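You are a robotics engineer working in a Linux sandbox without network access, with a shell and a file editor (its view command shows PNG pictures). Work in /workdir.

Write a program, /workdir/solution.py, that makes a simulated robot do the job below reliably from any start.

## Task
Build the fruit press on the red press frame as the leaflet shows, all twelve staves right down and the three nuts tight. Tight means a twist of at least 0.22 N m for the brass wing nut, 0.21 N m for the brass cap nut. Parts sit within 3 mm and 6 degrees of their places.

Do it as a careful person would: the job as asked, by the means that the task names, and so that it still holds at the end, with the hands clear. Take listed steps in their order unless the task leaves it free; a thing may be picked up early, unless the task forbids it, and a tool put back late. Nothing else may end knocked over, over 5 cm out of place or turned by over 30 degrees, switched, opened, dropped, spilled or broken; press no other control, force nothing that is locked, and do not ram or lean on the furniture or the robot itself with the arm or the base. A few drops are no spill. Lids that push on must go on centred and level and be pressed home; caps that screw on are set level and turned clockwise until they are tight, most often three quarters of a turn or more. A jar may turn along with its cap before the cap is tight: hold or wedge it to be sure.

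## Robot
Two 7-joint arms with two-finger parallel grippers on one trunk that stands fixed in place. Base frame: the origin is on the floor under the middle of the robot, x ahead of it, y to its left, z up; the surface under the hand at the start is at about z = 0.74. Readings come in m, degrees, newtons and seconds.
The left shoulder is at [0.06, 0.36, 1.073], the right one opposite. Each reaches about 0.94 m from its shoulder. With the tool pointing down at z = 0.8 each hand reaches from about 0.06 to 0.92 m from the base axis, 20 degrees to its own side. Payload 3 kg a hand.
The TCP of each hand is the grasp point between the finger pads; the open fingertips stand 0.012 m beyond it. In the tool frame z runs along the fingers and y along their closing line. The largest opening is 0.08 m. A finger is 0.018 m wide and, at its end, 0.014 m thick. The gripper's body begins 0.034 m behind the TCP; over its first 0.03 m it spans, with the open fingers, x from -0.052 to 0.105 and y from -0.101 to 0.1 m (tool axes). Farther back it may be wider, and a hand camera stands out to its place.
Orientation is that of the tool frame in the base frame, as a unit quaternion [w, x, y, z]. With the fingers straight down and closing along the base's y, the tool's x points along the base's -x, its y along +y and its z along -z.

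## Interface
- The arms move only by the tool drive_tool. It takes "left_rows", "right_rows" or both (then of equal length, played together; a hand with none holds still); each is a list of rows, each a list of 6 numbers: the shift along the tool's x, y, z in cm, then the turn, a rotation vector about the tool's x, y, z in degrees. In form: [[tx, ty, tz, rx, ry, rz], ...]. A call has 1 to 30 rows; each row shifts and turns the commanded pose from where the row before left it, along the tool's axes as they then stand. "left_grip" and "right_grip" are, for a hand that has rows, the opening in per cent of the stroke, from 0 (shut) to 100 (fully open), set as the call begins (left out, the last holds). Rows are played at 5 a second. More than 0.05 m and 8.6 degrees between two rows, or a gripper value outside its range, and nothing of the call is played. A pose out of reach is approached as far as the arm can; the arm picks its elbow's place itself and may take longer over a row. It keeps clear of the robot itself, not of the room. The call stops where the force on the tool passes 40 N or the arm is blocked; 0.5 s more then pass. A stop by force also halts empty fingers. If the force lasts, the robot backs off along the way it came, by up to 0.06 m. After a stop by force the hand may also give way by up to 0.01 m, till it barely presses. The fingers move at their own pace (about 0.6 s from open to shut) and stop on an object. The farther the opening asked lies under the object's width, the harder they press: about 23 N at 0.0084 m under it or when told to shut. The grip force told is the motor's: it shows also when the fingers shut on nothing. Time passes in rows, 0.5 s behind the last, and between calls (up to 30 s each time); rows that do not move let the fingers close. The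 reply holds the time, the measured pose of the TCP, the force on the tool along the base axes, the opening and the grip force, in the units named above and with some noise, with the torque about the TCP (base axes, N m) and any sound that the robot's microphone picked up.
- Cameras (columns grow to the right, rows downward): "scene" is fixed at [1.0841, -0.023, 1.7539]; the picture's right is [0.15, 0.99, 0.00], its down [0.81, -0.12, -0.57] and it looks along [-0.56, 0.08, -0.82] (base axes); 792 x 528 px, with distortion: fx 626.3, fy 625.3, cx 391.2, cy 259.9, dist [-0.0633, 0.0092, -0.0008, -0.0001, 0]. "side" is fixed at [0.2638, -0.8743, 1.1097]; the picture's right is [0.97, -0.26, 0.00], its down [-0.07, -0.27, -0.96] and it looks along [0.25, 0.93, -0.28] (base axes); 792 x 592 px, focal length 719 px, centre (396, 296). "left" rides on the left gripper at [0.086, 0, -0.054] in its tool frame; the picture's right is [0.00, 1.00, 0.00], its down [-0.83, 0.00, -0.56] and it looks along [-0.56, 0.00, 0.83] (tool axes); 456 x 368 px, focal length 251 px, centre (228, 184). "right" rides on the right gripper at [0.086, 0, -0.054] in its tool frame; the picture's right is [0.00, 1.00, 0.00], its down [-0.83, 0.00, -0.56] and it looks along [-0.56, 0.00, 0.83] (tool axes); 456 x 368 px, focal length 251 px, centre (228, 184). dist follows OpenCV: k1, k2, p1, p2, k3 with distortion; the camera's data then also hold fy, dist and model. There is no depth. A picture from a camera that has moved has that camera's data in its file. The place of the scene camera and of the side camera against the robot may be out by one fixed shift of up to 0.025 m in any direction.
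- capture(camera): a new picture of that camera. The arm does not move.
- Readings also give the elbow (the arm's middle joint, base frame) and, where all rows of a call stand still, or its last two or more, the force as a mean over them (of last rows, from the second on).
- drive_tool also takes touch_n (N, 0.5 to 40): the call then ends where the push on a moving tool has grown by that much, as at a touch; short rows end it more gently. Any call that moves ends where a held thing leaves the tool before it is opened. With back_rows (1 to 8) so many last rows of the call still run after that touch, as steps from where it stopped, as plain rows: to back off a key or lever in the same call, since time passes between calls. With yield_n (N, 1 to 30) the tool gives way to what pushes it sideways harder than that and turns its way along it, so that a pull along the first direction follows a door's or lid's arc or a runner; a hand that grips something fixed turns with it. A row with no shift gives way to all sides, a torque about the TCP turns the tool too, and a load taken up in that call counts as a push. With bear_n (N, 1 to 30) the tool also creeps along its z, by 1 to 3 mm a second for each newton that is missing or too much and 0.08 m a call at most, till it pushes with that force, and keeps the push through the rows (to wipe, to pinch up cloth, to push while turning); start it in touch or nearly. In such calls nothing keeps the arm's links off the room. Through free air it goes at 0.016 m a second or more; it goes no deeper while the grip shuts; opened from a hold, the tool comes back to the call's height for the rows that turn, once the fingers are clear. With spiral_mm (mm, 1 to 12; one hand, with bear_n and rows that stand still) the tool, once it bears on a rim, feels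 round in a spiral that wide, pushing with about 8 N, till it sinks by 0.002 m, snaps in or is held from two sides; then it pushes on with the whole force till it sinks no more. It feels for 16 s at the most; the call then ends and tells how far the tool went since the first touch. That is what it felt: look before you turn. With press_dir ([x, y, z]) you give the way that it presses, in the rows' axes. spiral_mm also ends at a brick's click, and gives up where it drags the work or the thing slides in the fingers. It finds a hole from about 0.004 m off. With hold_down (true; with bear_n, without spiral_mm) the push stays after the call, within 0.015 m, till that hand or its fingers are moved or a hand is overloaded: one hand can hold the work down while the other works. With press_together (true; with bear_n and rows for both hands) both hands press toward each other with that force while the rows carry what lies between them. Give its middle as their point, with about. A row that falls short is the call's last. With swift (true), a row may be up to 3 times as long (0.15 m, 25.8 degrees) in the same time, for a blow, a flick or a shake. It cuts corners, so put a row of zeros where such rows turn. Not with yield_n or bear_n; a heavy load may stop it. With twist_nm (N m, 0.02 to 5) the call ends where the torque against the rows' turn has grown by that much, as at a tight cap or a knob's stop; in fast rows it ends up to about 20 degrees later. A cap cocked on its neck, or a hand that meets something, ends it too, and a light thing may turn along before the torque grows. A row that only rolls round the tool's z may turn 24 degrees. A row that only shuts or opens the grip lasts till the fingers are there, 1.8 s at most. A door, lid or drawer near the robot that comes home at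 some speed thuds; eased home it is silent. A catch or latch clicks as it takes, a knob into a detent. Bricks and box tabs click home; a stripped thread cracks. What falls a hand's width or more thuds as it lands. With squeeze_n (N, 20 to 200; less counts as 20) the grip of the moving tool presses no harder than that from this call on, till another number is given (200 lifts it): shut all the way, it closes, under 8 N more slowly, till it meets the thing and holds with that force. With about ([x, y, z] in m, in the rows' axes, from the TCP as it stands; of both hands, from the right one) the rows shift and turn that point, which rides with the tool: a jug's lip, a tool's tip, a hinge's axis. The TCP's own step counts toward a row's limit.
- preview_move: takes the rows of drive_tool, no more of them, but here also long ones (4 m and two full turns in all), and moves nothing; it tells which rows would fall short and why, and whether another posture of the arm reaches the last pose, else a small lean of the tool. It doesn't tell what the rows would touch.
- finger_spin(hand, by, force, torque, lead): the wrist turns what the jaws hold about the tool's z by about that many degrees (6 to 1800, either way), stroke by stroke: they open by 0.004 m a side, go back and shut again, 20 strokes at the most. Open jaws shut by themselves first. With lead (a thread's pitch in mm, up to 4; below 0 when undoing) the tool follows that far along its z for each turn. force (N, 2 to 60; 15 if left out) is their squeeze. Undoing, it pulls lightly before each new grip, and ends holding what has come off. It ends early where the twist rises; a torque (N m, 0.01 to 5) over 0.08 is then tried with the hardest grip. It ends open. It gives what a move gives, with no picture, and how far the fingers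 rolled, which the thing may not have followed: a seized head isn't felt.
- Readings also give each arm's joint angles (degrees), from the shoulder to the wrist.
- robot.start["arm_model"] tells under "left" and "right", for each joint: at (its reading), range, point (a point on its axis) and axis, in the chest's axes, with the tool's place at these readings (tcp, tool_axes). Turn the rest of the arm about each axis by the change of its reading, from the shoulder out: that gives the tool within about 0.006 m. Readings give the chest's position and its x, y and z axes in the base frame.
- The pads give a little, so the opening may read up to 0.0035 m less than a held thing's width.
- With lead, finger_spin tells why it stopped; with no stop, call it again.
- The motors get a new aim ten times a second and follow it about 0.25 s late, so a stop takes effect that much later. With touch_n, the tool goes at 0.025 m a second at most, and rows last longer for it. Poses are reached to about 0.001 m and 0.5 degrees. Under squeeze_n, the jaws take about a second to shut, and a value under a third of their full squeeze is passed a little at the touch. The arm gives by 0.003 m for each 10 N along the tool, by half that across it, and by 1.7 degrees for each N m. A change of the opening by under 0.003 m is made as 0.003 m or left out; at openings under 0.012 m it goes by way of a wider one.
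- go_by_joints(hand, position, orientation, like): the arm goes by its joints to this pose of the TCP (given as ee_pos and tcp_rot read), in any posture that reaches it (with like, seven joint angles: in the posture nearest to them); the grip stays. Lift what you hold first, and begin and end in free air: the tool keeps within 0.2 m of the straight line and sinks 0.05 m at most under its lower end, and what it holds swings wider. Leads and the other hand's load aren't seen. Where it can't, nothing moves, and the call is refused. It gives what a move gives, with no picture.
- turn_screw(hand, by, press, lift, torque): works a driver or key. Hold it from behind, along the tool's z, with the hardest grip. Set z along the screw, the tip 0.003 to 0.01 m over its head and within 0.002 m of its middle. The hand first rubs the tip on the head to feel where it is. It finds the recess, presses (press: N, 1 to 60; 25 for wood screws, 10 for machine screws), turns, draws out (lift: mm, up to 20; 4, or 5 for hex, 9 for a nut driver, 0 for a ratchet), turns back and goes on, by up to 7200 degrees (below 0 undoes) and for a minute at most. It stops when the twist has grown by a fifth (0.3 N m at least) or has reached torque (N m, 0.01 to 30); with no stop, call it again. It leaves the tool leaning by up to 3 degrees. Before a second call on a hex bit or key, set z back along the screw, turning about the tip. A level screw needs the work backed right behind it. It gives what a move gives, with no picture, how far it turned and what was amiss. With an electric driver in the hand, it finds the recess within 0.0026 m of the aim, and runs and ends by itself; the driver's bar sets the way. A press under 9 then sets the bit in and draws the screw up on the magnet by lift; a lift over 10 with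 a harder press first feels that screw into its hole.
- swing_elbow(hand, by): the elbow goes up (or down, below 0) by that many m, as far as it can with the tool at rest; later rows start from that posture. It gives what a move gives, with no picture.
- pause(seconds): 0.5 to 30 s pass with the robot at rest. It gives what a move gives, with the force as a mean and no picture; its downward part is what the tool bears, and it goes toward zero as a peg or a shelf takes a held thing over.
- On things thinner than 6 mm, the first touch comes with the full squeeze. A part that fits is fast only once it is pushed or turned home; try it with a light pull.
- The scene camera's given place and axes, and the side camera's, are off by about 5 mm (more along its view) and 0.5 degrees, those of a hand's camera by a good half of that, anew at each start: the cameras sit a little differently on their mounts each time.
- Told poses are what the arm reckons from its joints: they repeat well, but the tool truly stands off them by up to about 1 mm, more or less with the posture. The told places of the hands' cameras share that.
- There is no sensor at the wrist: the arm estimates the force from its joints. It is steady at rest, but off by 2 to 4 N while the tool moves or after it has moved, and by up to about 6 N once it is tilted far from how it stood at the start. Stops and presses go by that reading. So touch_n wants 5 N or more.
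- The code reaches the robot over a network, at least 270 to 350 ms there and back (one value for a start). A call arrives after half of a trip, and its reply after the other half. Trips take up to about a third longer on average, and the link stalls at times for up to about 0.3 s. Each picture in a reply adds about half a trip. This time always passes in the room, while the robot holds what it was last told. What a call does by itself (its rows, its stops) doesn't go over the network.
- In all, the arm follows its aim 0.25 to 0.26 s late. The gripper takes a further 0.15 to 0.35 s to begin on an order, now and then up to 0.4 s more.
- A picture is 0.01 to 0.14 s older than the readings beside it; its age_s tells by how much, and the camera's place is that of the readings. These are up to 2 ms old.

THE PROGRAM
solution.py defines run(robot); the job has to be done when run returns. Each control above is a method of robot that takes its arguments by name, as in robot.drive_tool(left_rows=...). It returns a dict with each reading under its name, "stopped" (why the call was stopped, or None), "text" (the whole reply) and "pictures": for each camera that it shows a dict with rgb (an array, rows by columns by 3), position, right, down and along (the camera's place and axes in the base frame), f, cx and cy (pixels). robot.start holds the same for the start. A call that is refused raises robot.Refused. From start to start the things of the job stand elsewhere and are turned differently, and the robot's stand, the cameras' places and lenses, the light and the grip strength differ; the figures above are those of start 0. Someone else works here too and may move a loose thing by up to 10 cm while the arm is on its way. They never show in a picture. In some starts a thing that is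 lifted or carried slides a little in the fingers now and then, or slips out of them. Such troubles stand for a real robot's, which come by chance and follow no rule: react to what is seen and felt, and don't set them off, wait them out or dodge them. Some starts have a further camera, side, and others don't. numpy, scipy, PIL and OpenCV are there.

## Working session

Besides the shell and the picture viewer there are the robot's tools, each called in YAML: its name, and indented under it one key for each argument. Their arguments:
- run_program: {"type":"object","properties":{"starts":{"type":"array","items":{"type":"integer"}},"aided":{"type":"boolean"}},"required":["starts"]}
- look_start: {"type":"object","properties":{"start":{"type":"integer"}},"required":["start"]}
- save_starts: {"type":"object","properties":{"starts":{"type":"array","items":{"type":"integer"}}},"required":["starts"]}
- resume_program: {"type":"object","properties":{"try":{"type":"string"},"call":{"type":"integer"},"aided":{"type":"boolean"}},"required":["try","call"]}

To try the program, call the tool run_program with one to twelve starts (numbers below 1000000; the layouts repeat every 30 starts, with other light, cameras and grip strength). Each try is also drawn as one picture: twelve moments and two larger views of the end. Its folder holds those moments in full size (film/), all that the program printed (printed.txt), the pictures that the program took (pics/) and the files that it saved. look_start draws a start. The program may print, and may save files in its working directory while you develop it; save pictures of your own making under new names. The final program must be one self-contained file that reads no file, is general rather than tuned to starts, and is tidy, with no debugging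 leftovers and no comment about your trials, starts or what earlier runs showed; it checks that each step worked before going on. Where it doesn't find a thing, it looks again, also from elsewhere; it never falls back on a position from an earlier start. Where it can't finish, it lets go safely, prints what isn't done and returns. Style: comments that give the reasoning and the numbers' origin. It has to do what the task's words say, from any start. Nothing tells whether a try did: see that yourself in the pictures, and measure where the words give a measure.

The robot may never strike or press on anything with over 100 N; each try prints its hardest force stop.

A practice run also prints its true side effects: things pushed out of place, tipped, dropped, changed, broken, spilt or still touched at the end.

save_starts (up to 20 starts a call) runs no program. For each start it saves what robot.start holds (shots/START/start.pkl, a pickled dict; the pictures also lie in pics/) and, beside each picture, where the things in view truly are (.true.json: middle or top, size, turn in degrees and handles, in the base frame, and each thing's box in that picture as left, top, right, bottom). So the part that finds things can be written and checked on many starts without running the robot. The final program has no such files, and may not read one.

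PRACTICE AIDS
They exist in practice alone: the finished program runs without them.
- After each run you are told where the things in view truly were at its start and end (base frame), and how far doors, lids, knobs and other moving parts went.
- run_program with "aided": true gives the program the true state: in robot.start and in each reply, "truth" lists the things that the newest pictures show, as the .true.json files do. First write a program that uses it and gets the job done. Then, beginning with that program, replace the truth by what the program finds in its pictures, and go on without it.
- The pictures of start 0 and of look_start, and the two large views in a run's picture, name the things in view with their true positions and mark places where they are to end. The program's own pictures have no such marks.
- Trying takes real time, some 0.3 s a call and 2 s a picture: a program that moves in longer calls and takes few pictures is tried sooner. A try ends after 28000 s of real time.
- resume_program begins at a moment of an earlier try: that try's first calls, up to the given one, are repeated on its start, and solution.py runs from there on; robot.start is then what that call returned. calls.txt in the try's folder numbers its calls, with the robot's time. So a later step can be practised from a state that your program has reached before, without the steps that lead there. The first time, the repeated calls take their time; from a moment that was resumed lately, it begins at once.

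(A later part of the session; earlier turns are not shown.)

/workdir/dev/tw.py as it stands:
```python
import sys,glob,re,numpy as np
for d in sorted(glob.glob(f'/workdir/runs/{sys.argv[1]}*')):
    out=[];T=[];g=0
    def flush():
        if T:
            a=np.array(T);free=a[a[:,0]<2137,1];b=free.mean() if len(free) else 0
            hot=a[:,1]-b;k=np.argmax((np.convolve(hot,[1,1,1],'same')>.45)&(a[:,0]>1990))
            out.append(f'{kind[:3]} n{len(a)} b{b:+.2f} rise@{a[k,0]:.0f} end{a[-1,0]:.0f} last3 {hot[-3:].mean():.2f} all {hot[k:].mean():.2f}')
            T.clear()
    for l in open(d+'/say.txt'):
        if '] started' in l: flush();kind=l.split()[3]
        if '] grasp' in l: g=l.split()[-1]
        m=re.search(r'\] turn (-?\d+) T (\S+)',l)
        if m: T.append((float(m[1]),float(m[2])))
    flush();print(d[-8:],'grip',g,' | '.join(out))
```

run_program:
  starts: [34,40,89,90,91,92,93,94,95,96,97,98]

```text
start 34: the program ran to its end; ended at 2083 s after 991 calls; force stops 0; side effects: none; picture: runs/037_start34/film.png
truly, at the start (base frame, m): black hoop cage middle [0.595, 0.357, 0.784], turned 88.0 degrees; beech stave middle [0.36, 0.165, 0.804], turned -90.0 degrees; beech stave middle [0.406, 0.165, 0.804], turned -90.0 degrees; beech stave middle [0.452, 0.165, 0.804], turned -90.0 degrees; beech stave middle [0.498, 0.165, 0.804], turned -90.0 degrees; beech stave middle [0.544, 0.165, 0.804], turned -90.0 degrees; beech stave middle [0.59, 0.165, 0.804], turned -90.0 degrees; beech stave middle [0.36, -0.265, 0.804], turned -90.0 degrees; beech stave middle [0.406, -0.265, 0.804], turned -90.0 degrees; beech stave middle [0.452, -0.265, 0.804], turned -90.0 degrees; beech stave middle [0.498, -0.265, 0.804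], turned -90.0 degrees; beech stave middle [0.544, -0.265, 0.804], turned -90.0 degrees; beech stave middle [0.59, -0.265, 0.804], turned -90.0 degrees; press head middle [0.485, -0.385, 0.812], turned 0.0 degrees; steel collar middle [0.592, -0.13, 0.744], turned -71.0 degrees; steel collar middle [0.428, 0.077, 0.744], turned 44.0 degrees
truly, at the end (base frame, m): black hoop cage middle [0.5, -0.05, 0.829], turned 90.0 degrees; beech stave middle [0.437, -0.033, 0.845], turned -105.0 degrees; beech stave middle [0.454, -0.003, 0.845], turned -135.0 degrees; beech stave middle [0.483, 0.014, 0.845], turned -165.0 degrees; beech stave middle [0.517, 0.014, 0.845], turned -15.0 degrees; beech stave middle [0.547, -0.003, 0.845], turned 135.0 degrees; beech stave middle [0.564, -0.033, 0.845], turned -75.0 degrees; beech stave middle [0.436, -0.067, 0.845], turned -75.0 degrees; beech stave middle [0.453, -0.097, 0.845], turned -45.0 degrees; beech stave middle [0.483, -0.113, 0.845], turned -15.0 degrees; beech stave middle [0.517, -0.114, 0.845], turned -165.0 degrees; beech stave middle [0.547, -0.097, 0.845], turned 45.0 degrees; beech stave middle [0.565, -0.067, 0.845], turned -105.0 degrees; press head middle [0.5, -0.05, 0.954], turned -90.0 degrees; steel collar middle [0.501, -0.175, 0.944], turned -7.0 degrees; steel collar middle [0.501, 0.075, 0.944], turned -69.0 degrees
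Trouble: the stave slipped out of the left hand.
Trouble: the stave slipped out of the right hand.
Trouble: the collar slipped out of the right hand.
The press is built.

start 40: the program ran to its end; ended at 1442 s after 657 calls; force stops 0; side effects: none; picture: runs/037_start40/film.png
truly, at the start (base frame, m): black hoop cage middle [0.544, 0.38, 0.784], turned 71.0 degrees; beech stave middle [0.36, 0.215, 0.804], turned -90.0 degrees; beech stave middle [0.406, 0.215, 0.804], turned -90.0 degrees; beech stave middle [0.452, 0.215, 0.804], turned -90.0 degrees; beech stave middle [0.498, 0.215, 0.804], turned -90.0 degrees; beech stave middle [0.544, 0.215, 0.804], turned -90.0 degrees; beech stave middle [0.59, 0.215, 0.804], turned -90.0 degrees; beech stave middle [0.36, -0.215, 0.804], turned -90.0 degrees; beech stave middle [0.406, -0.215, 0.804], turned -90.0 degrees; beech stave middle [0.452, -0.215, 0.804], turned -90.0 degrees; beech stave middle [0.498, -0.215, 0.804], turned -90.0 degrees; beech stave middle [0.544, -0.215, 0.804], turned -90.0 degrees; beech stave middle [0.59, -0.215, 0.804], turned -90.0 degrees; press head middle [0.409, -0.314, 0.812], turned -3.0 degrees; steel collar middle [0.352, 0.077, 0.744], turned 64.0 degrees; steel collar middle [0.29, 0.236, 0.744], turned -179.0 degrees
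truly, at the end (base frame, m): black hoop cage middle [0.5, -0.001, 0.829], turned 90.0 degrees; beech stave middle [0.436, 0.017, 0.845], turned -105.0 degrees; beech stave middle [0.453, 0.046, 0.845], turned -135.0 degrees; beech stave middle [0.483, 0.064, 0.845], turned -165.0 degrees; beech stave middle [0.517, 0.063, 0.845], turned -15.0 degrees; beech stave middle [0.546, 0.047, 0.845], turned 135.0 degrees; beech stave middle [0.564, 0.016, 0.845], turned -75.0 degrees; beech stave middle [0.436, -0.017, 0.845], turned -75.0 degrees; beech stave middle [0.453, -0.047, 0.845], turned -45.0 degrees; beech stave middle [0.482, -0.064, 0.845], turned -15.0 degrees; beech stave middle [0.516, -0.064, 0.845], turned -165.0 degrees; beech stave middle [0.547, -0.048, 0.845], turned 45.0 degrees; beech stave middle [0.564, -0.017, 0.845], turned -105.0 degrees; press head middle [0.5, 0.0, 0.954], turned -90.0 degrees; steel collar middle [0.499, -0.125, 0.944], turned -174.0 degrees; steel collar middle [0.5, 0.124, 0.944], turned 159.0 degrees
The press is built.

start 89: the program ran to its end; ended at 2000 s after 886 calls; force stops 0; side effects: none; picture: runs/037_start89/film.png
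truly, at the start (base frame, m): black hoop cage middle [0.621, 0.338, 0.784], turned 114.0 degrees; beech stave middle [0.46, 0.165, 0.804], turned -90.0 degrees; beech stave middle [0.506, 0.165, 0.804], turned -90.0 degrees; beech stave middle [0.552, 0.165, 0.804], turned -90.0 degrees; beech stave middle [0.598, 0.165, 0.804], turned -90.0 degrees; beech stave middle [0.644, 0.165, 0.804], turned -90.0 degrees; beech stave middle [0.69, 0.165, 0.804], turned -90.0 degrees; beech stave middle [0.46, -0.265, 0.804], turned -90.0 degrees; beech stave middle [0.506, -0.265, 0.804], turned -90.0 degrees; beech stave middle [0.552, -0.265, 0.804], turned -90.0 degrees; beech stave middle [0.598, -0.265, 0.804], turned -90.0 degrees; beech stave middle [0.644, -0.265, 0.804], turned -90.0 degrees; beech stave middle [0.69, -0.265, 0.804], turned -90.0 degrees; press head middle [0.551, -0.376, 0.812], turned -6.0 degrees; steel collar middle [0.392, -0.25, 0.744], turned 51.0 degrees; steel collar middle [0.717, -0.137, 0.744], turned -88.0 degrees
truly, at the end (base frame, m): black hoop cage middle [0.601, -0.05, 0.829], turned 90.0 degrees; beech stave middle [0.536, -0.033, 0.845], turned -105.0 degrees; beech stave middle [0.554, -0.004, 0.845], turned 45.0 degrees; beech stave middle [0.583, 0.013, 0.845], turned -165.0 degrees; beech stave middle [0.618, 0.014, 0.845], turned -15.0 degrees; beech stave middle [0.647, -0.004, 0.845], turned 135.0 degrees; beech stave middle [0.664, -0.033, 0.845], turned -75.0 degrees; beech stave middle [0.536, -0.067, 0.845], turned -75.0 degrees; beech stave middle [0.554, -0.097, 0.845], turned 135.0 degrees; beech stave middle [0.583, -0.114, 0.845], turned 165.0 degrees; beech stave middle [0.618, -0.114, 0.845], turned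 -165.0 degrees; beech stave middle [0.647, -0.097, 0.845], turned 45.0 degrees; beech stave middle [0.665, -0.067, 0.845], turned 75.0 degrees; press head middle [0.599, -0.05, 0.954], turned -90.0 degrees; steel collar middle [0.601, -0.175, 0.944], turned 97.0 degrees; steel collar middle [0.6, 0.075, 0.944], turned -132.0 degrees
Trouble: the stave slipped out of the left hand.
Trouble: the stave slipped out of the right hand.
Trouble: the wing nut slipped out of the right hand.
Trouble: the handle slipped out of the left hand.
The press is built.

start 90: the program ran to its end; ended at 1567 s after 707 calls; force stops 0; side effects: none; picture: runs/037_start90/film.png
truly, at the start (base frame, m): black hoop cage middle [0.641, 0.451, 0.784], turned 46.0 degrees; beech stave middle [0.41, 0.215, 0.804], turned -90.0 degrees; beech stave middle [0.456, 0.215, 0.804], turned -90.0 degrees; beech stave middle [0.502, 0.215, 0.804], turned -90.0 degrees; beech stave middle [0.548, 0.215, 0.804], turned -90.0 degrees; beech stave middle [0.594, 0.215, 0.804], turned -90.0 degrees; beech stave middle [0.64, 0.215, 0.804], turned -90.0 degrees; beech stave middle [0.41, -0.215, 0.804], turned -90.0 degrees; beech stave middle [0.456, -0.215, 0.804], turned -90.0 degrees; beech stave middle [0.502, -0.215, 0.804], turned -90.0 degrees; beech stave middle [0.548, -0.215, 0.804], turned -90.0 degrees; beech stave middle [0.594, -0.215, 0.804], turned -90.0 degrees; beech stave middle [0.64, -0.215, 0.804], turned -90.0 degrees; press head middle [0.459, -0.33, 0.812], turned -2.0 degrees; steel collar middle [0.402, 0.109, 0.744], turned -15.0 degrees; steel collar middle [0.697, -0.048, 0.744], turned 172.0 degrees
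truly, at the end (base frame, m): black hoop cage middle [0.55, 0.0, 0.829], turned -90.0 degrees; beech stave middle [0.487, 0.017, 0.845], turned -105.0 degrees; beech stave middle [0.504, 0.046, 0.845], turned 45.0 degrees; beech stave middle [0.534, 0.063, 0.845], turned -165.0 degrees; beech stave middle [0.568, 0.063, 0.845], turned -15.0 degrees; beech stave middle [0.597, 0.046, 0.845], turned 135.0 degrees; beech stave middle [0.614, 0.017, 0.845], turned -75.0 degrees; beech stave middle [0.486, -0.017, 0.845], turned -75.0 degrees; beech stave middle [0.503, -0.047, 0.845], turned -45.0 degrees; beech stave middle [0.533, -0.063, 0.845], turned -15.0 degrees; beech stave middle [0.567, -0.064, 0.845], turned -165.0 degrees; beech stave middle [0.597, -0.047, 0.845], turned 45.0 degrees; beech stave middle [0.614, -0.018, 0.845], turned -105.0 degrees; press head middle [0.549, 0.0, 0.954], turned -90.0 degrees; steel collar middle [0.55, 0.124, 0.944], turned -24.0 degrees; steel collar middle [0.55, -0.126, 0.944], turned 143.0 degrees
The press is built.

start 91: the program ran to its end; ended at 1613 s after 748 calls; force stops 0; side effects: none; picture: runs/037_start91/film.png
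truly, at the start (base frame, m): black hoop cage middle [0.769, 0.252, 0.784], turned -31.0 degrees; beech stave middle [0.51, 0.065, 0.804], turned -90.0 degrees; beech stave middle [0.556, 0.065, 0.804], turned -90.0 degrees; beech stave middle [0.602, 0.065, 0.804], turned -90.0 degrees; beech stave middle [0.648, 0.065, 0.804], turned -90.0 degrees; beech stave middle [0.694, 0.065, 0.804], turned -90.0 degrees; beech stave middle [0.74, 0.065, 0.804], turned -90.0 degrees; beech stave middle [0.51, -0.365, 0.804], turned -90.0 degrees; beech stave middle [0.556, -0.365, 0.804], turned -90.0 degrees; beech stave middle [0.602, -0.365, 0.804], turned -90.0 degrees; beech stave middle [0.648, -0.365, 0.804], turned -90.0 degrees; beech stave middle [0.694, -0.365, 0.804], turned -90.0 degrees; beech stave middle [0.74, -0.365, 0.804], turned -90.0 degrees; press head middle [0.653, -0.466, 0.812], turned 0.0 degrees; steel collar middle [0.518, -0.263, 0.744], turned 160.0 degrees; steel collar middle [0.441, -0.369, 0.744], turned -84.0 degrees
truly, at the end (base frame, m): black hoop cage middle [0.651, -0.151, 0.829], turned -90.0 degrees; beech stave middle [0.587, -0.133, 0.845], turned -105.0 degrees; beech stave middle [0.668, -0.086, 0.845], turned -15.0 degrees; beech stave middle [0.697, -0.104, 0.845], turned -45.0 degrees; beech stave middle [0.714, -0.133, 0.845], turned -75.0 degrees; beech stave middle [0.604, -0.103, 0.845], turned 45.0 degrees; beech stave middle [0.633, -0.086, 0.845], turned -165.0 degrees; beech stave middle [0.587, -0.167, 0.845], turned -75.0 degrees; beech stave middle [0.603, -0.197, 0.845], turned 135.0 degrees; beech stave middle [0.634, -0.214, 0.845], turned 165.0 degrees; beech stave middle [0.668, -0.214, 0.845],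 turned -165.0 degrees; beech stave middle [0.698, -0.197, 0.845], turned -135.0 degrees; beech stave middle [0.714, -0.167, 0.845], turned -105.0 degrees; press head middle [0.65, -0.15, 0.954], turned -90.0 degrees; steel collar middle [0.65, -0.025, 0.944], turned -158.0 degrees; steel collar middle [0.65, -0.275, 0.944], turned -38.0 degrees
Trouble: the stave slipped out of the right hand.
Trouble: the handle slipped out of the left hand.
The press is built.

start 92: the program ran to its end; ended at 1591 s after 716 calls; force stops 0; side effects: none; picture: runs/037_start92/film.png
truly, at the start (base frame, m): black hoop cage middle [0.586, 0.357, 0.784], turned -11.0 degrees; beech stave middle [0.36, 0.165, 0.804], turned -90.0 degrees; beech stave middle [0.406, 0.165, 0.804], turned -90.0 degrees; beech stave middle [0.452, 0.165, 0.804], turned -90.0 degrees; beech stave middle [0.498, 0.165, 0.804], turned -90.0 degrees; beech stave middle [0.544, 0.165, 0.804], turned -90.0 degrees; beech stave middle [0.59, 0.165, 0.804], turned -90.0 degrees; beech stave middle [0.36, -0.265, 0.804], turned -90.0 degrees; beech stave middle [0.406, -0.265, 0.804], turned -90.0 degrees; beech stave middle [0.452, -0.265, 0.804], turned -90.0 degrees; beech stave middle [0.498, -0.265, 0.804], turned -90.0 degrees; beech stave middle [0.544, -0.265, 0.804], turned -90.0 degrees; beech stave middle [0.59, -0.265, 0.804], turned -90.0 degrees; press head middle [0.607, -0.501, 0.812], turned -86.0 degrees; steel collar middle [0.572, 0.109, 0.744], turned -179.0 degrees; steel collar middle [0.439, -0.185, 0.744], turned -82.0 degrees
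truly, at the end (base frame, m): black hoop cage middle [0.501, -0.05, 0.829], turned -90.0 degrees; beech stave middle [0.436, -0.032, 0.845], turned -105.0 degrees; beech stave middle [0.453, -0.003, 0.845], turned -135.0 degrees; beech stave middle [0.483, 0.014, 0.845], turned -165.0 degrees; beech stave middle [0.518, 0.014, 0.845], turned -15.0 degrees; beech stave middle [0.547, -0.003, 0.845], turned 135.0 degrees; beech stave middle [0.565, -0.033, 0.845], turned -75.0 degrees; beech stave middle [0.436, -0.067, 0.845], turned -75.0 degrees; beech stave middle [0.454, -0.096, 0.845], turned -45.0 degrees; beech stave middle [0.483, -0.114, 0.845], turned -15.0 degrees; beech stave middle [0.518, -0.114, 0.845], turned -165.0 degrees; beech stave middle [0.547, -0.096, 0.845], turned 45.0 degrees; beech stave middle [0.565, -0.066, 0.845], turned -105.0 degrees; press head middle [0.5, -0.05, 0.954], turned -90.0 degrees; steel collar middle [0.501, 0.075, 0.944], turned -156.0 degrees; steel collar middle [0.5, -0.175, 0.944], turned -36.0 degrees
The press is built.

start 93: the program ran to its end; ended at 1638 s after 760 calls; force stops 0; side effects: none; picture: runs/037_start93/film.png
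truly, at the start (base frame, m): black hoop cage middle [0.811, 0.248, 0.784], turned 170.0 degrees; beech stave middle [0.46, 0.115, 0.804], turned -90.0 degrees; beech stave middle [0.506, 0.115, 0.804], turned -90.0 degrees; beech stave middle [0.552, 0.115, 0.804], turned -90.0 degrees; beech stave middle [0.598, 0.115, 0.804], turned -90.0 degrees; beech stave middle [0.644, 0.115, 0.804], turned -90.0 degrees; beech stave middle [0.69, 0.115, 0.804], turned -90.0 degrees; beech stave middle [0.46, -0.315, 0.804], turned -90.0 degrees; beech stave middle [0.506, -0.315, 0.804], turned -90.0 degrees; beech stave middle [0.552, -0.315, 0.804], turned -90.0 degrees; beech stave middle [0.598, -0.315, 0.804], turned -90.0 degrees; beech stave middle [0.644, -0.315, 0.804], turned -90.0 degrees; beech stave middle [0.69, -0.315, 0.804], turned -90.0 degrees; press head middle [0.754, -0.421, 0.812], turned -177.0 degrees; steel collar middle [0.531, 0.192, 0.744], turned -119.0 degrees; steel collar middle [0.409, -0.04, 0.744], turned -121.0 degrees
truly, at the end (base frame, m): black hoop cage middle [0.6, -0.1, 0.829], turned -90.0 degrees; beech stave middle [0.536, -0.083, 0.845], turned -105.0 degrees; beech stave middle [0.553, -0.054, 0.845], turned 45.0 degrees; beech stave middle [0.583, -0.036, 0.845], turned -165.0 degrees; beech stave middle [0.664, -0.083, 0.845], turned -75.0 degrees; beech stave middle [0.617, -0.036, 0.845], turned -15.0 degrees; beech stave middle [0.647, -0.053, 0.845], turned 135.0 degrees; beech stave middle [0.536, -0.118, 0.845], turned -75.0 degrees; beech stave middle [0.554, -0.147, 0.845], turned 135.0 degrees; beech stave middle [0.582, -0.164, 0.845], turned 165.0 degrees; beech stave middle [0.617, -0.164, 0.845], turned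 -165.0 degrees; beech stave middle [0.647, -0.147, 0.845], turned -135.0 degrees; beech stave middle [0.663, -0.117, 0.845], turned -105.0 degrees; press head middle [0.599, -0.1, 0.954], turned 90.0 degrees; steel collar middle [0.601, 0.024, 0.944], turned -157.0 degrees; steel collar middle [0.6, -0.226, 0.944], turned -46.0 degrees
The press is built.

start 94: the program ran to its end; ended at 8599 s after 3267 calls; force stops 0; side effects: none; picture: runs/037_start94/film.png
truly, at the start (base frame, m): black hoop cage middle [0.595, 0.357, 0.784], turned 88.0 degrees; beech stave middle [0.36, 0.165, 0.804], turned -90.0 degrees; beech stave middle [0.406, 0.165, 0.804], turned -90.0 degrees; beech stave middle [0.452, 0.165, 0.804], turned -90.0 degrees; beech stave middle [0.498, 0.165, 0.804], turned -90.0 degrees; beech stave middle [0.544, 0.165, 0.804], turned -90.0 degrees; beech stave middle [0.59, 0.165, 0.804], turned -90.0 degrees; beech stave middle [0.36, -0.265, 0.804], turned -90.0 degrees; beech stave middle [0.406, -0.265, 0.804], turned -90.0 degrees; beech stave middle [0.452, -0.265, 0.804], turned -90.0 degrees; beech stave middle [0.498, -0.265, 0.804], turned -90.0 degrees; beech stave middle [0.544, -0.265, 0.804], turned -90.0 degrees; beech stave middle [0.59, -0.265, 0.804], turned -90.0 degrees; press head middle [0.485, -0.385, 0.812], turned 0.0 degrees; steel collar middle [0.592, -0.13, 0.744], turned -71.0 degrees; steel collar middle [0.428, 0.077, 0.744], turned 44.0 degrees
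truly, at the end (base frame, m): black hoop cage middle [0.5, -0.05, 0.829], turned 90.0 degrees; beech stave middle [0.437, -0.033, 0.845], turned -105.0 degrees; beech stave middle [0.454, -0.003, 0.845], turned -135.0 degrees; beech stave middle [0.483, 0.014, 0.845], turned -165.0 degrees; beech stave middle [0.518, 0.014, 0.845], turned -15.0 degrees; beech stave middle [0.547, -0.003, 0.845], turned 135.0 degrees; beech stave middle [0.564, -0.033, 0.845], turned -75.0 degrees; beech stave middle [0.436, -0.066, 0.845], turned -75.0 degrees; beech stave middle [0.453, -0.096, 0.845], turned -45.0 degrees; beech stave middle [0.483, -0.113, 0.845], turned -15.0 degrees; beech stave middle [0.517, -0.113, 0.845], turned -165.0 degrees; beech stave middle [0.546, -0.097, 0.845], turned 45.0 degrees; beech stave middle [0.563, -0.067, 0.845], turned -105.0 degrees; press head middle [0.5, -0.05, 0.954], turned -90.0 degrees; steel collar middle [0.501, -0.563, 0.751], turned -156.0 degrees; steel collar middle [0.5, 0.074, 0.944], turned 100.0 degrees
Trouble: the stave slipped out of the left hand.
Trouble: the stave slipped out of the left hand.
Trouble: the stave slipped out of the left hand.
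Trouble: the stave slipped out of the right hand.
Trouble: the collar slipped out of the right hand.
Trouble: the collar slipped out of the right hand.
Trouble: the collar slipped out of the right hand.
Trouble: no hand can take the collar to its seat.
Trouble: the collar was not found.
Trouble: no hand can take the collar to its seat.
Trouble: the collar was not found.
Not done: handle, cap nut, wing nut, wing nut, collar

start 95: the program ran to its end; ended at 1924 s after 888 calls; force stops 1, the hardest at 40 N; side effects: none; picture: runs/037_start95/film.png
truly, at the start (base frame, m): black hoop cage middle [0.725, 0.327, 0.784], turned 40.0 degrees; beech stave middle [0.41, 0.165, 0.804], turned -90.0 degrees; beech stave middle [0.456, 0.165, 0.804], turned -90.0 degrees; beech stave middle [0.502, 0.165, 0.804], turned -90.0 degrees; beech stave middle [0.548, 0.165, 0.804], turned -90.0 degrees; beech stave middle [0.594, 0.165, 0.804], turned -90.0 degrees; beech stave middle [0.64, 0.165, 0.804], turned -90.0 degrees; beech stave middle [0.41, -0.265, 0.804], turned -90.0 degrees; beech stave middle [0.456, -0.265, 0.804], turned -90.0 degrees; beech stave middle [0.502, -0.265, 0.804], turned -90.0 degrees; beech stave middle [0.548, -0.265, 0.804], turned -90.0 degrees; beech stave middle [0.594, -0.265, 0.804], turned -90.0 degrees; beech stave middle [0.64, -0.265, 0.804], turned -90.0 degrees; press head middle [0.665, -0.459, 0.812], turned 82.0 degrees; steel collar middle [0.434, 0.099, 0.744], turned -22.0 degrees; steel collar middle [0.394, -0.193, 0.744], turned -78.0 degrees
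truly, at the end (base frame, m): black hoop cage middle [0.55, -0.05, 0.829], turned -90.0 degrees; beech stave middle [0.486, -0.033, 0.845], turned -105.0 degrees; beech stave middle [0.504, -0.003, 0.845], turned 45.0 degrees; beech stave middle [0.533, 0.013, 0.845], turned -165.0 degrees; beech stave middle [0.568, 0.013, 0.845], turned -15.0 degrees; beech stave middle [0.597, -0.004, 0.845], turned 135.0 degrees; beech stave middle [0.614, -0.033, 0.845], turned -75.0 degrees; beech stave middle [0.486, -0.067, 0.845], turned -75.0 degrees; beech stave middle [0.503, -0.096, 0.845], turned 135.0 degrees; beech stave middle [0.532, -0.114, 0.845], turned 165.0 degrees; beech stave middle [0.566, -0.114, 0.845], turned -165.0 degrees; beech stave middle [0.596, -0.097, 0.845], turned 45.0 degrees; beech stave middle [0.613, -0.068, 0.845], turned -105.0 degrees; press head middle [0.55, -0.05, 0.954], turned 90.0 degrees; steel collar middle [0.55, 0.074, 0.944], turned -53.0 degrees; steel collar middle [0.551, -0.175, 0.944], turned -69.0 degrees
Trouble: the stave is not in its place.
The press is built.

start 96: the program ran to its end; ended at 1732 s after 762 calls; force stops 0; side effects: none; picture: runs/037_start96/film.png
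truly, at the start (base frame, m): black hoop cage middle [0.722, 0.28, 0.784], turned -49.0 degrees; beech stave middle [0.41, 0.115, 0.804], turned -90.0 degrees; beech stave middle [0.456, 0.115, 0.804], turned -90.0 degrees; beech stave middle [0.502, 0.115, 0.804], turned -90.0 degrees; beech stave middle [0.548, 0.115, 0.804], turned -90.0 degrees; beech stave middle [0.594, 0.115, 0.804], turned -90.0 degrees; beech stave middle [0.64, 0.115, 0.804], turned -90.0 degrees; beech stave middle [0.41, -0.315, 0.804], turned -90.0 degrees; beech stave middle [0.456, -0.315, 0.804], turned -90.0 degrees; beech stave middle [0.502, -0.315, 0.804], turned -90.0 degrees; beech stave middle [0.548, -0.315, 0.804], turned -90.0 degrees; beech stave middle [0.594, -0.315, 0.804], turned -90.0 degrees; beech stave middle [0.64, -0.315, 0.804], turned -90.0 degrees; press head middle [0.493, -0.416, 0.812], turned 2.0 degrees; steel collar middle [0.521, 0.159, 0.744], turned 91.0 degrees; steel collar middle [0.657, -0.225, 0.744], turned 36.0 degrees
truly, at the end (base frame, m): black hoop cage middle [0.549, -0.1, 0.829], turned -90.0 degrees; beech stave middle [0.486, -0.082, 0.845], turned -105.0 degrees; beech stave middle [0.503, -0.053, 0.845], turned 45.0 degrees; beech stave middle [0.533, -0.036, 0.845], turned -165.0 degrees; beech stave middle [0.567, -0.036, 0.845], turned -15.0 degrees; beech stave middle [0.596, -0.053, 0.845], turned 135.0 degrees; beech stave middle [0.614, -0.083, 0.845], turned -75.0 degrees; beech stave middle [0.486, -0.117, 0.845], turned -75.0 degrees; beech stave middle [0.503, -0.146, 0.845], turned 135.0 degrees; beech stave middle [0.532, -0.163, 0.845], turned 165.0 degrees; beech stave middle [0.567, -0.164, 0.845], turned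 -165.0 degrees; beech stave middle [0.596, -0.147, 0.845], turned -135.0 degrees; beech stave middle [0.613, -0.117, 0.845], turned -105.0 degrees; press head middle [0.55, -0.1, 0.954], turned -90.0 degrees; steel collar middle [0.55, 0.025, 0.944], turned 91.0 degrees; steel collar middle [0.55, -0.225, 0.944], turned 158.0 degrees
Trouble: the cage slipped out of the left hand.
The press is built.

start 97: the program ran to its end; ended at 1984 s after 871 calls; force stops 0; side effects: none; picture: runs/037_start97/film.png
truly, at the start (base frame, m): black hoop cage middle [0.631, 0.408, 0.784], turned -2.0 degrees; beech stave middle [0.41, 0.165, 0.804], turned -90.0 degrees; beech stave middle [0.456, 0.165, 0.804], turned -90.0 degrees; beech stave middle [0.502, 0.165, 0.804], turned -90.0 degrees; beech stave middle [0.548, 0.165, 0.804], turned -90.0 degrees; beech stave middle [0.594, 0.165, 0.804], turned -90.0 degrees; beech stave middle [0.64, 0.165, 0.804], turned -90.0 degrees; beech stave middle [0.41, -0.265, 0.804], turned -90.0 degrees; beech stave middle [0.456, -0.265, 0.804], turned -90.0 degrees; beech stave middle [0.502, -0.265, 0.804], turned -90.0 degrees; beech stave middle [0.548, -0.265, 0.804], turned -90.0 degrees; beech stave middle [0.594, -0.265, 0.804], turned -90.0 degrees; beech stave middle [0.64, -0.265, 0.804], turned -90.0 degrees; press head middle [0.507, -0.377, 0.812], turned -3.0 degrees; steel collar middle [0.659, 0.074, 0.744], turned 24.0 degrees; steel collar middle [0.42, 0.101, 0.744], turned -13.0 degrees
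truly, at the end (base frame, m): black hoop cage middle [0.551, -0.051, 0.829], turned -90.0 degrees; beech stave middle [0.486, -0.033, 0.845], turned -105.0 degrees; beech stave middle [0.504, -0.003, 0.845], turned 45.0 degrees; beech stave middle [0.533, 0.014, 0.845], turned -165.0 degrees; beech stave middle [0.567, 0.014, 0.845], turned -15.0 degrees; beech stave middle [0.597, -0.003, 0.845], turned 135.0 degrees; beech stave middle [0.614, -0.033, 0.845], turned -75.0 degrees; beech stave middle [0.487, -0.067, 0.845], turned -75.0 degrees; beech stave middle [0.503, -0.097, 0.845], turned -45.0 degrees; beech stave middle [0.533, -0.114, 0.845], turned 165.0 degrees; beech stave middle [0.567, -0.114, 0.845], turned -166.0 degrees; beech stave middle [0.597, -0.097, 0.845], turned 45.0 degrees; beech stave middle [0.615, -0.067, 0.845], turned -105.0 degrees; press head middle [0.55, -0.05, 0.954], turned -90.0 degrees; steel collar middle [0.55, -0.175, 0.944], turned -66.0 degrees; steel collar middle [0.55, 0.074, 0.944], turned -21.0 degrees
Trouble: the stave slipped out of the left hand.
Trouble: the stave slipped out of the left hand.
The press is built.

start 98: the program ran to its end; ended at 1781 s after 801 calls; force stops 0; side effects: none; picture: runs/037_start98/film.png
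truly, at the start (base frame, m): black hoop cage middle [0.652, 0.408, 0.784], turned -135.0 degrees; beech stave middle [0.46, 0.215, 0.804], turned -90.0 degrees; beech stave middle [0.506, 0.215, 0.804], turned -90.0 degrees; beech stave middle [0.552, 0.215, 0.804], turned -90.0 degrees; beech stave middle [0.598, 0.215, 0.804], turned -90.0 degrees; beech stave middle [0.644, 0.215, 0.804], turned -90.0 degrees; beech stave middle [0.69, 0.215, 0.804], turned -90.0 degrees; beech stave middle [0.46, -0.215, 0.804], turned -90.0 degrees; beech stave middle [0.506, -0.215, 0.804], turned -90.0 degrees; beech stave middle [0.552, -0.215, 0.804], turned -90.0 degrees; beech stave middle [0.598, -0.215, 0.804], turned -90.0 degrees; beech stave middle [0.644, -0.215, 0.804], turned -90.0 degrees; beech stave middle [0.69, -0.215, 0.804], turned -90.0 degrees; press head middle [0.57, -0.324, 0.812], turned 0.0 degrees; steel collar middle [0.47, 0.12, 0.744], turned -25.0 degrees; steel collar middle [0.528, -0.116, 0.744], turned -5.0 degrees
truly, at the end (base frame, m): black hoop cage middle [0.6, 0.0, 0.829], turned -90.0 degrees; beech stave middle [0.536, 0.017, 0.845], turned -105.0 degrees; beech stave middle [0.553, 0.047, 0.845], turned 45.0 degrees; beech stave middle [0.583, 0.064, 0.845], turned 15.0 degrees; beech stave middle [0.617, 0.064, 0.845], turned -15.0 degrees; beech stave middle [0.646, 0.047, 0.845], turned 135.0 degrees; beech stave middle [0.664, 0.017, 0.845], turned -75.0 degrees; beech stave middle [0.536, -0.017, 0.845], turned -75.0 degrees; beech stave middle [0.553, -0.046, 0.845], turned 135.0 degrees; beech stave middle [0.583, -0.063, 0.845], turned 165.0 degrees; beech stave middle [0.617, -0.064, 0.845], turned -165.0 degrees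; beech stave middle [0.647, -0.047, 0.845], turned 45.0 degrees; beech stave middle [0.664, -0.017, 0.845], turned -105.0 degrees; press head middle [0.6, 0.0, 0.954], turned -90.0 degrees; steel collar middle [0.6, 0.125, 0.944], turned -40.0 degrees; steel collar middle [0.6, -0.126, 0.944], turned 129.0 degrees
Trouble: the cage slipped out of the left hand.
Trouble: the collar slipped out of the left hand.
The press is built.
```

```bash
cd /workdir && python3 dev/tw.py 037 2>&1 | tail -40; grep -n -i "collar" runs/037_start94/say.txt | head -120
```

```text
_start34 grip 22.1 win n53 b+0.01 rise@2220 end2248 last3 0.55 all 0.36 | win n56 b-0.01 rise@2207 end2236 last3 0.51 all 0.40 | cap n138 b-0.00 rise@2165 end2782 last3 0.22 all 0.20
_start40 grip 37.0 win n48 b+0.04 rise@2159 end2219 last3 0.45 all 0.28 | win n48 b-0.03 rise@2153 end2218 last3 0.45 all 0.22 | cap n36 b-0.07 rise@2154 end2171 last3 0.45 all 0.41
_start89 grip 35.9 win n53 b-0.14 rise@2190 end2225 last3 0.52 all 0.39 | win n48 b-0.18 rise@2190 end2219 last3 0.44 all 0.33 | cap n51 b-0.19 rise@2165 end2261 last3 0.38 all 0.32
_start90 grip 31.7 win n54 b+0.09 rise@2100 end2230 last3 0.48 all 0.12 | win n50 b+0.05 rise@2207 end2231 last3 0.45 all 0.37 | cap n38 b+0.08 rise@2165 end2183 last3 0.46 all 0.41
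_start91 grip 34.1 win n49 b-0.00 rise@2165 end2224 last3 0.54 all 0.25 | win n56 b+0.04 rise@2195 end2224 last3 0.50 all 0.35 | cap n41 b+0.03 rise@2165 end2201 last3 0.42 all 0.37
_start92 grip 44.0 win n51 b+0.09 rise@2202 end2219 last3 0.43 all 0.35 | win n51 b+0.09 rise@2207 end2236 last3 0.52 all 0.37 | cap n45 b+0.03 rise@2160 end2225 last3 0.41 all 0.32
_start93 grip 27.3 win n49 b+0.08 rise@2201 end2224 last3 0.46 all 0.35 | win n48 b+0.12 rise@2201 end2218 last3 0.39 all 0.33 | cap n108 b+0.09 rise@2165 end2602 last3 0.22 all 0.23
_start94 grip 25.0 
_start95 grip 25.4 win n52 b+0.08 rise@2213 end2242 last3 0.47 all 0.33 | win n52 b+0.05 rise@2207 end2243 last3 0.48 all 0.32 | cap n120 b+0.07 rise@2171 end2674 last3 0.23 all 0.21
_start96 grip 39.0 win n47 b-0.08 rise@2183 end2213 last3 0.48 all 0.40 | win n49 b+0.11 rise@2195 end2224 last3 0.55 all 0.41 | cap n50 b+0.11 rise@2148 end2255 last3 0.35 all 0.31
_start97 grip 45.2 win n48 b+0.09 rise@2195 end2218 last3 0.52 all 0.41 | win n55 b+0.10 rise@2165 end2224 last3 0.51 all 0.23 | cap n39 b+0.13 rise@2164 end2188 last3 0.43 all 0.38
_start98 grip 41.0 win n51 b+0.07 rise@2189 end2236 last3 0.49 all 0.27 | win n54 b+0.09 rise@2165 end2224 last3 0.46 all 0.24 | cap n39 b+0.06 rise@2160 end2189 last3 0.45 all 0.35
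9:[28 51s] survey collar [(array([-72., 127.]), 0.74), (array([ 92., -80.]), 0.73), (array([-69., 135.]), 0.36)] True
10:[28 51s] survey collar [(array([ 92., -80.]), 0.73), (array([-258.,  275.]), 0.31), (array([-258.,  242.]), 0.29)] True
11:[28 51s] clear? collar later 0.74 False
12:[28 51s] clear? collar later 0.78 False
80:[173 395s] spot collar ['0.73/0.76'] [ 0. 0.1 0.1 0. -0. 4. ]
81:[173 395s] spot collar ['0.67/0.71'] [-0.4 -0.2 0.2 0. -0. -4. ]
99:[220 504s] spot collar ['0.78/0.75'] [0.3 0.4 0.2 0. 0. 8. ]
100:[220 504s] spot collar ['0.66/0.72'] [ 0.1 0.3 0.1 0. -0. 4. ]
117:[267 616s] spot collar ['0.74/0.75'] [-0.3 -0.1 0.1 0. -0. -4. ]
118:[267 616s] spot collar ['0.66/0.71'] [-0.1 -0.2 0.3 0. 0. 4. ]
176:[422 975s] spot collar ['0.77/0.76'] [-0.3 0.3 0.4 0. 0. -4. ]
177:[422 975s] spot collar ['0.64/0.70'] [-0.4 -0.3 0.2 0. -0. -4. ]
201:[481 1125s] clear? collar later 0.95 False
202:[481 1125s] clear? collar later 1.12 0.98
203:[481 1125s] pick collar right 0.98/1.14 rough True slant False lean 20 yaw 150 -> -0 tilt 0 -> 20  
204:[486 1143s] spot collar ['0.69/0.00', '0.02/0.16'] [ 0.9 0. -0. -0. -0. -8.1]
206:[494 1162s] hold collar [ 0. -0. 0.5 -0.3 0.1 0.2] match 0.91 0.91 gap 0.0228
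209:[499 1172s] spot collar ['0.64/0.70'] [-1.4 -0.4 0.4 0. 0. -4. ]
210:[499 1172s] clear? collar later 0.16 False
222:[515 1207s] pick collar right 1.12/1.31 rough True slant True lean 34 yaw 150 -> -0 tilt 0 -> 22  
223:[520 1224s] spot collar ['0.85/0.80'] [-0.2 -0.8 0.6 -0. -0. -4. ]
225:[528 1244s] hold collar [ 3.5 0.2 2. 0.2 -14. 0.4] match 0.60 0.76 gap 0.0215
228:[534 1256s] spot collar ['0.74/0.15', '0.74/0.15'] [ 1. -0. 0.4 0. 0. -4. ]
229:[534 1256s] pick collar right 0.01/1.02 rough False slant False lean 0 yaw 47 -> 90 tilt 0 -> 0  
230:[536 1262s] spot collar ['0.62/0.68'] [ 0.4 0.3 0.5 -0. 0. 0. ]
232:[541 1272s] TROUBLE the collar slipped out of the right hand
237:[566 1316s] spot collar ['0.68/0.57'] [ 0.3 -0.9 -0.3 0. 0. -4. ]
238:[566 1316s] guess collar [ -22. -300.7 4.2] tilt 0 0.78/0.71
240:[575 1341s] pick collar right 0.02/1.04 rough False slant False lean 3 yaw 47 -> 90 tilt 3 -> 0  
241:[578 1354s] spot collar ['0.68/0.68'] [ 0.2 -0.3 0.2 -0.1 -0.1 3.8]
243:[583 1364s] TROUBLE the collar slipped out of the right hand
248:[610 1412s] spot collar ['0.64/0.59'] [-0.5 0.8 -0.2 0. 0. 8. ]
249:[610 1412s] guess collar [ -31.8 -319.4 3.9] tilt 0 0.79/0.67
251:[619 1437s] pick collar right 0.02/1.04 rough False slant False lean 2 yaw 47 -> 90 tilt 2 -> 0  
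252:[622 1452s] spot collar ['0.56/0.68', '0.67/0.69', '0.66/0.69'] [ -0.5 -0.2 0.4 2.3 1. 147.9]
254:[630 1470s] hold collar [-0.6 -0. -0.5 -0. -1. 0. ] match 0.94 0.94 gap 0.0228
257:[635 1481s] inspect collar [ 0.8 -1. 0.4 -0. 0. -0.3] e0.69 c0.48
258:[635 1481s] pick collar right 0.01/0.83 rough False slant False lean 0 yaw 16 -> 90 tilt 0 -> 0  
259:[638 1494s] spot collar ['0.64/0.69'] [ 0.1 -0.1 0.5 0. 0. 8. ]
261:[643 1504s] TROUBLE the collar slipped out of the right hand
266:[669 1550s] guess collar [351.3 227.6 2.8] tilt 136 0.40/0.60
268:[679 1576s] guess collar [343.8 203.2 13.8] tilt 47 0.20/0.60
270:[684 1595s] guess collar [345.2 179.5 16.5] tilt 46 0.37/0.84
272:[694 1620s] guess collar [ -1.4 -509.4 11.9] tilt 112 0.63/0.43
274:[703 1646s] guess collar [-259.8 -244.3 4. ] tilt 0 0.18/0.33
275:[714 1674s] guess collar [192.6 240.2 99.3] tilt 30 0.64/0.47
277:[727 1707s] guess collar [209. 256.7 80. ] tilt 117 0.67/0.49
279:[739 1741s] guess collar [108.6 204. 13. ] tilt 64 0.86/0.09
280:[745 1760s] guess collar [353.2 227.5 0. ] tilt 169 0.34/0.58
282:[751 1774s] guess collar [357.2 188.6 4. ] tilt 0 0.20/0.54
284:[754 1784s] guess collar [355.9 207.3 1.8] tilt 15 0.16/0.76
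286:[765 1807s] guess collar [175.9 290.3 119.1] tilt 101 0.32/0.60
288:[777 1839s] guess collar [188.7 339.7 94.5] tilt 34 0.68/0.50
290:[791 1882s] guess collar [-108. 711.5 3.9] tilt 0 0.37/0.42
292:[809 1937s] guess collar [353.9 186.9 8.8] tilt 134 0.36/0.56
294:[811 1943s] guess collar [333. 161.6 58.5] tilt 60 0.26/0.58
296:[816 1957s] guess collar [340.6 232.2 11. ] tilt 129 0.44/0.67
298:[832 1998s] guess collar [ -15. -494.4 47.2] tilt 136 0.62/0.39
300:[841 2024s] guess collar [ 105.5 -227.8 16.6] tilt 65 0.79/0.25
302:[851 2055s] guess collar [121.9 88. 117.9] tilt 69 0.73/0.12
303:[857 2070s] guess collar [ 408.5 -165.1 1. ] tilt 164 0.33/0.58
305:[860 2077s] guess collar [ 404.6 -145. 3.9] tilt 0 0.18/0.70
307:[862 2082s] guess collar [ 409. -138.2 11.4] tilt 62 0.59/0.16
309:[873 2105s] guess collar [ -0.3 -512. 11.5] tilt 98 0.56/0.42
311:[883 2132s] guess collar [ 160.5 -298.1 117.8] tilt 61 0.71/0.00
312:[889 2149s] guess collar [ 370.4 -187.7 42.1] tilt 38 0.34/0.32
314:[894 2160s] guess collar [ 2.2 -507.8 14.6] tilt 117 0.56/0.44
316:[905 2193s] guess collar [ 406.6 -161.9 4. ] tilt 0 0.22/0.48
318:[922 2240s] guess collar [ 250.3 -191.5 63.5] tilt 75 0.57/0.44
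320:[935 2271s] guess collar [ 268.4 -192.7 83.4] tilt 80 0.59/0.62
322:[943 2297s] guess collar [100.9 349.2 74.5] tilt 11 0.61/0.33
324:[959 2352s] guess collar [-184.3 262.6 154.7] tilt 176 0.89/0.21
326:[974 2385s] guess collar [ 13.1 140.5 220.4] tilt 90 0.61/0.39
328:[982 2411s] TROUBLE no hand can take the collar to its seat
333:[1006 2468s] spot collar ['0.36/0.01'] [ 1.1 -4.8 9.1 -0. -0.4 -0.2]
334:[1006 2468s] guess collar [348.8 227.5 2.1] tilt 24 0.37/0.55
336:[1015 2493s] guess collar [348.9 191.6 8.5] tilt 23 0.20/0.50
338:[1018 2506s] guess collar [351.2 207.8 14.7] tilt 49 0.61/0.50
340:[1026 2526s] guess collar [331.6 227.4 13. ] tilt 122 0.39/0.60
342:[1032 2539s] guess collar [-256.6 330.5 4.1] tilt 0 0.23/0.51
345:[1051 2589s] guess collar [-257.9 305.4 4.1] tilt 0 0.26/0.51
347:[1086 2683s] guess collar [220.7 237.8 83.5] tilt 30 0.60/0.47
349:[1097 2707s] guess collar [209.7 256.2 79.8] tilt 117 0.70/0.53
351:[1107 2735s] guess collar [108.5 202.7 13.4] tilt 64 0.88/0.15
353:[1121 2773s] guess collar [352.2 228.9 4.7] tilt 161 0.37/0.57
355:[1127 2786s] guess collar [353.8 199.4 4. ] tilt 0 0.15/0.56
357:[1130 2798s] guess collar [362.1 180.1 7.6] tilt 48 0.57/0.59
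359:[1141 2822s] guess collar [162.9 301.2 128.3] tilt 120 0.33/0.59
361:[1153 2854s] guess collar [187. 343.5 96. ] tilt 33 0.69/0.56
363:[1169 2901s] guess collar [ -6.2 711. 4. ] tilt 0 0.32/0.46
365:[1189 2959s] guess collar [351.9 192.2 13. ] tilt 49 0.36/0.57
367:[1191 2964s] guess collar [338.5 155.2 50.9] tilt 118 0.31/0.56
369:[1197 2982s] guess collar [342.5 233.7 10.6] tilt 130 0.44/0.74
371:[1213 3024s] guess collar [ 103.7 -228.1 21.1] tilt 64 0.73/0.27
373:[1226 3056s] guess collar [ -5.9 -498.6 39.7] tilt 60 0.58/0.28
375:[1238 3093s] guess collar [ 62.7 149.1 74.2] tilt 115 0.69/0.12
376:[1244 3111s] guess collar [ 407.9 -166.6 3.9] tilt 0 0.23/0.59
378:[1246 3118s] guess collar [ 406.2 -143.1 0.2] tilt 174 0.23/0.72
380:[1249 3127s] guess collar [237.2 196.3 144.1] tilt 66 0.70/0.28
382:[1273 3187s] guess collar [ 1.3 -510.7 9.5] tilt 98 0.64/0.41
384:[1283 3214s] guess collar [ 157.9 -304.4 124.5] tilt 128 0.51/0.20
386:[1291 3242s] guess collar [ 186.7 -308.6 119.5] tilt 26 0.56/0.25
388:[1307 3290s] guess collar [ 2. -507.7 13.8] tilt 65 0.57/0.48
390:[1317 3317s] guess collar [ 369.2 -190.4 43.9] tilt 38 0.35/0.31
392:[1331 3354s] guess collar [ 250.4 -192.4 63.6] tilt 79 0.61/0.46
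394:[1344 3385s] guess collar [ 263. -189.4 84.9] tilt 100 0.53/0.65
396:[1352 3411s] guess collar [ 232.8 -180. 85. ] tilt 79 0.46/0.48
398:[1369 3466s] guess collar [ -7.2 196.4 228.7] tilt 90 0.61/0.34
400:[1380 3493s] guess collar [-40. 282.6 157.8] tilt 88 0.49/0.45
402:[1391 3522s] guess collar [-145.7 207.1 158.6] tilt 177 0.66/0.27
404:[1410 3572s] guess collar [-343.9 558.4 4. ] tilt 0 0.56/0.55
406:[1417 3590s] guess collar [107.1 204. 16.7] tilt 61 0.83/0.14
407:[1426 3612s] guess collar [211.3 250.4 88.3] tilt 30 0.64/0.46
409:[1436 3635s] guess collar [-259.7 465. 4. ] tilt 0 0.36/0.52
411:[1448 3670s] guess collar [197.7 228.9 84.9] tilt 80 0.65/0.23
414:[1475 3742s] guess collar [351.4 229.5 3.9] tilt 0 0.28/0.59
416:[1481 3755s] guess collar [358.5 194.2 -1.5] tilt 164 0.20/0.56
418:[1484 3766s] guess collar [357.6 215.2 5.9] tilt 49 0.44/0.50
420:[1496 3790s] guess collar [183.9 345.4 97.4] tilt 148 0.55/0.51
422:[1508 3823s] guess collar [178. 289. 117.5] tilt 55 0.33/0.59
```

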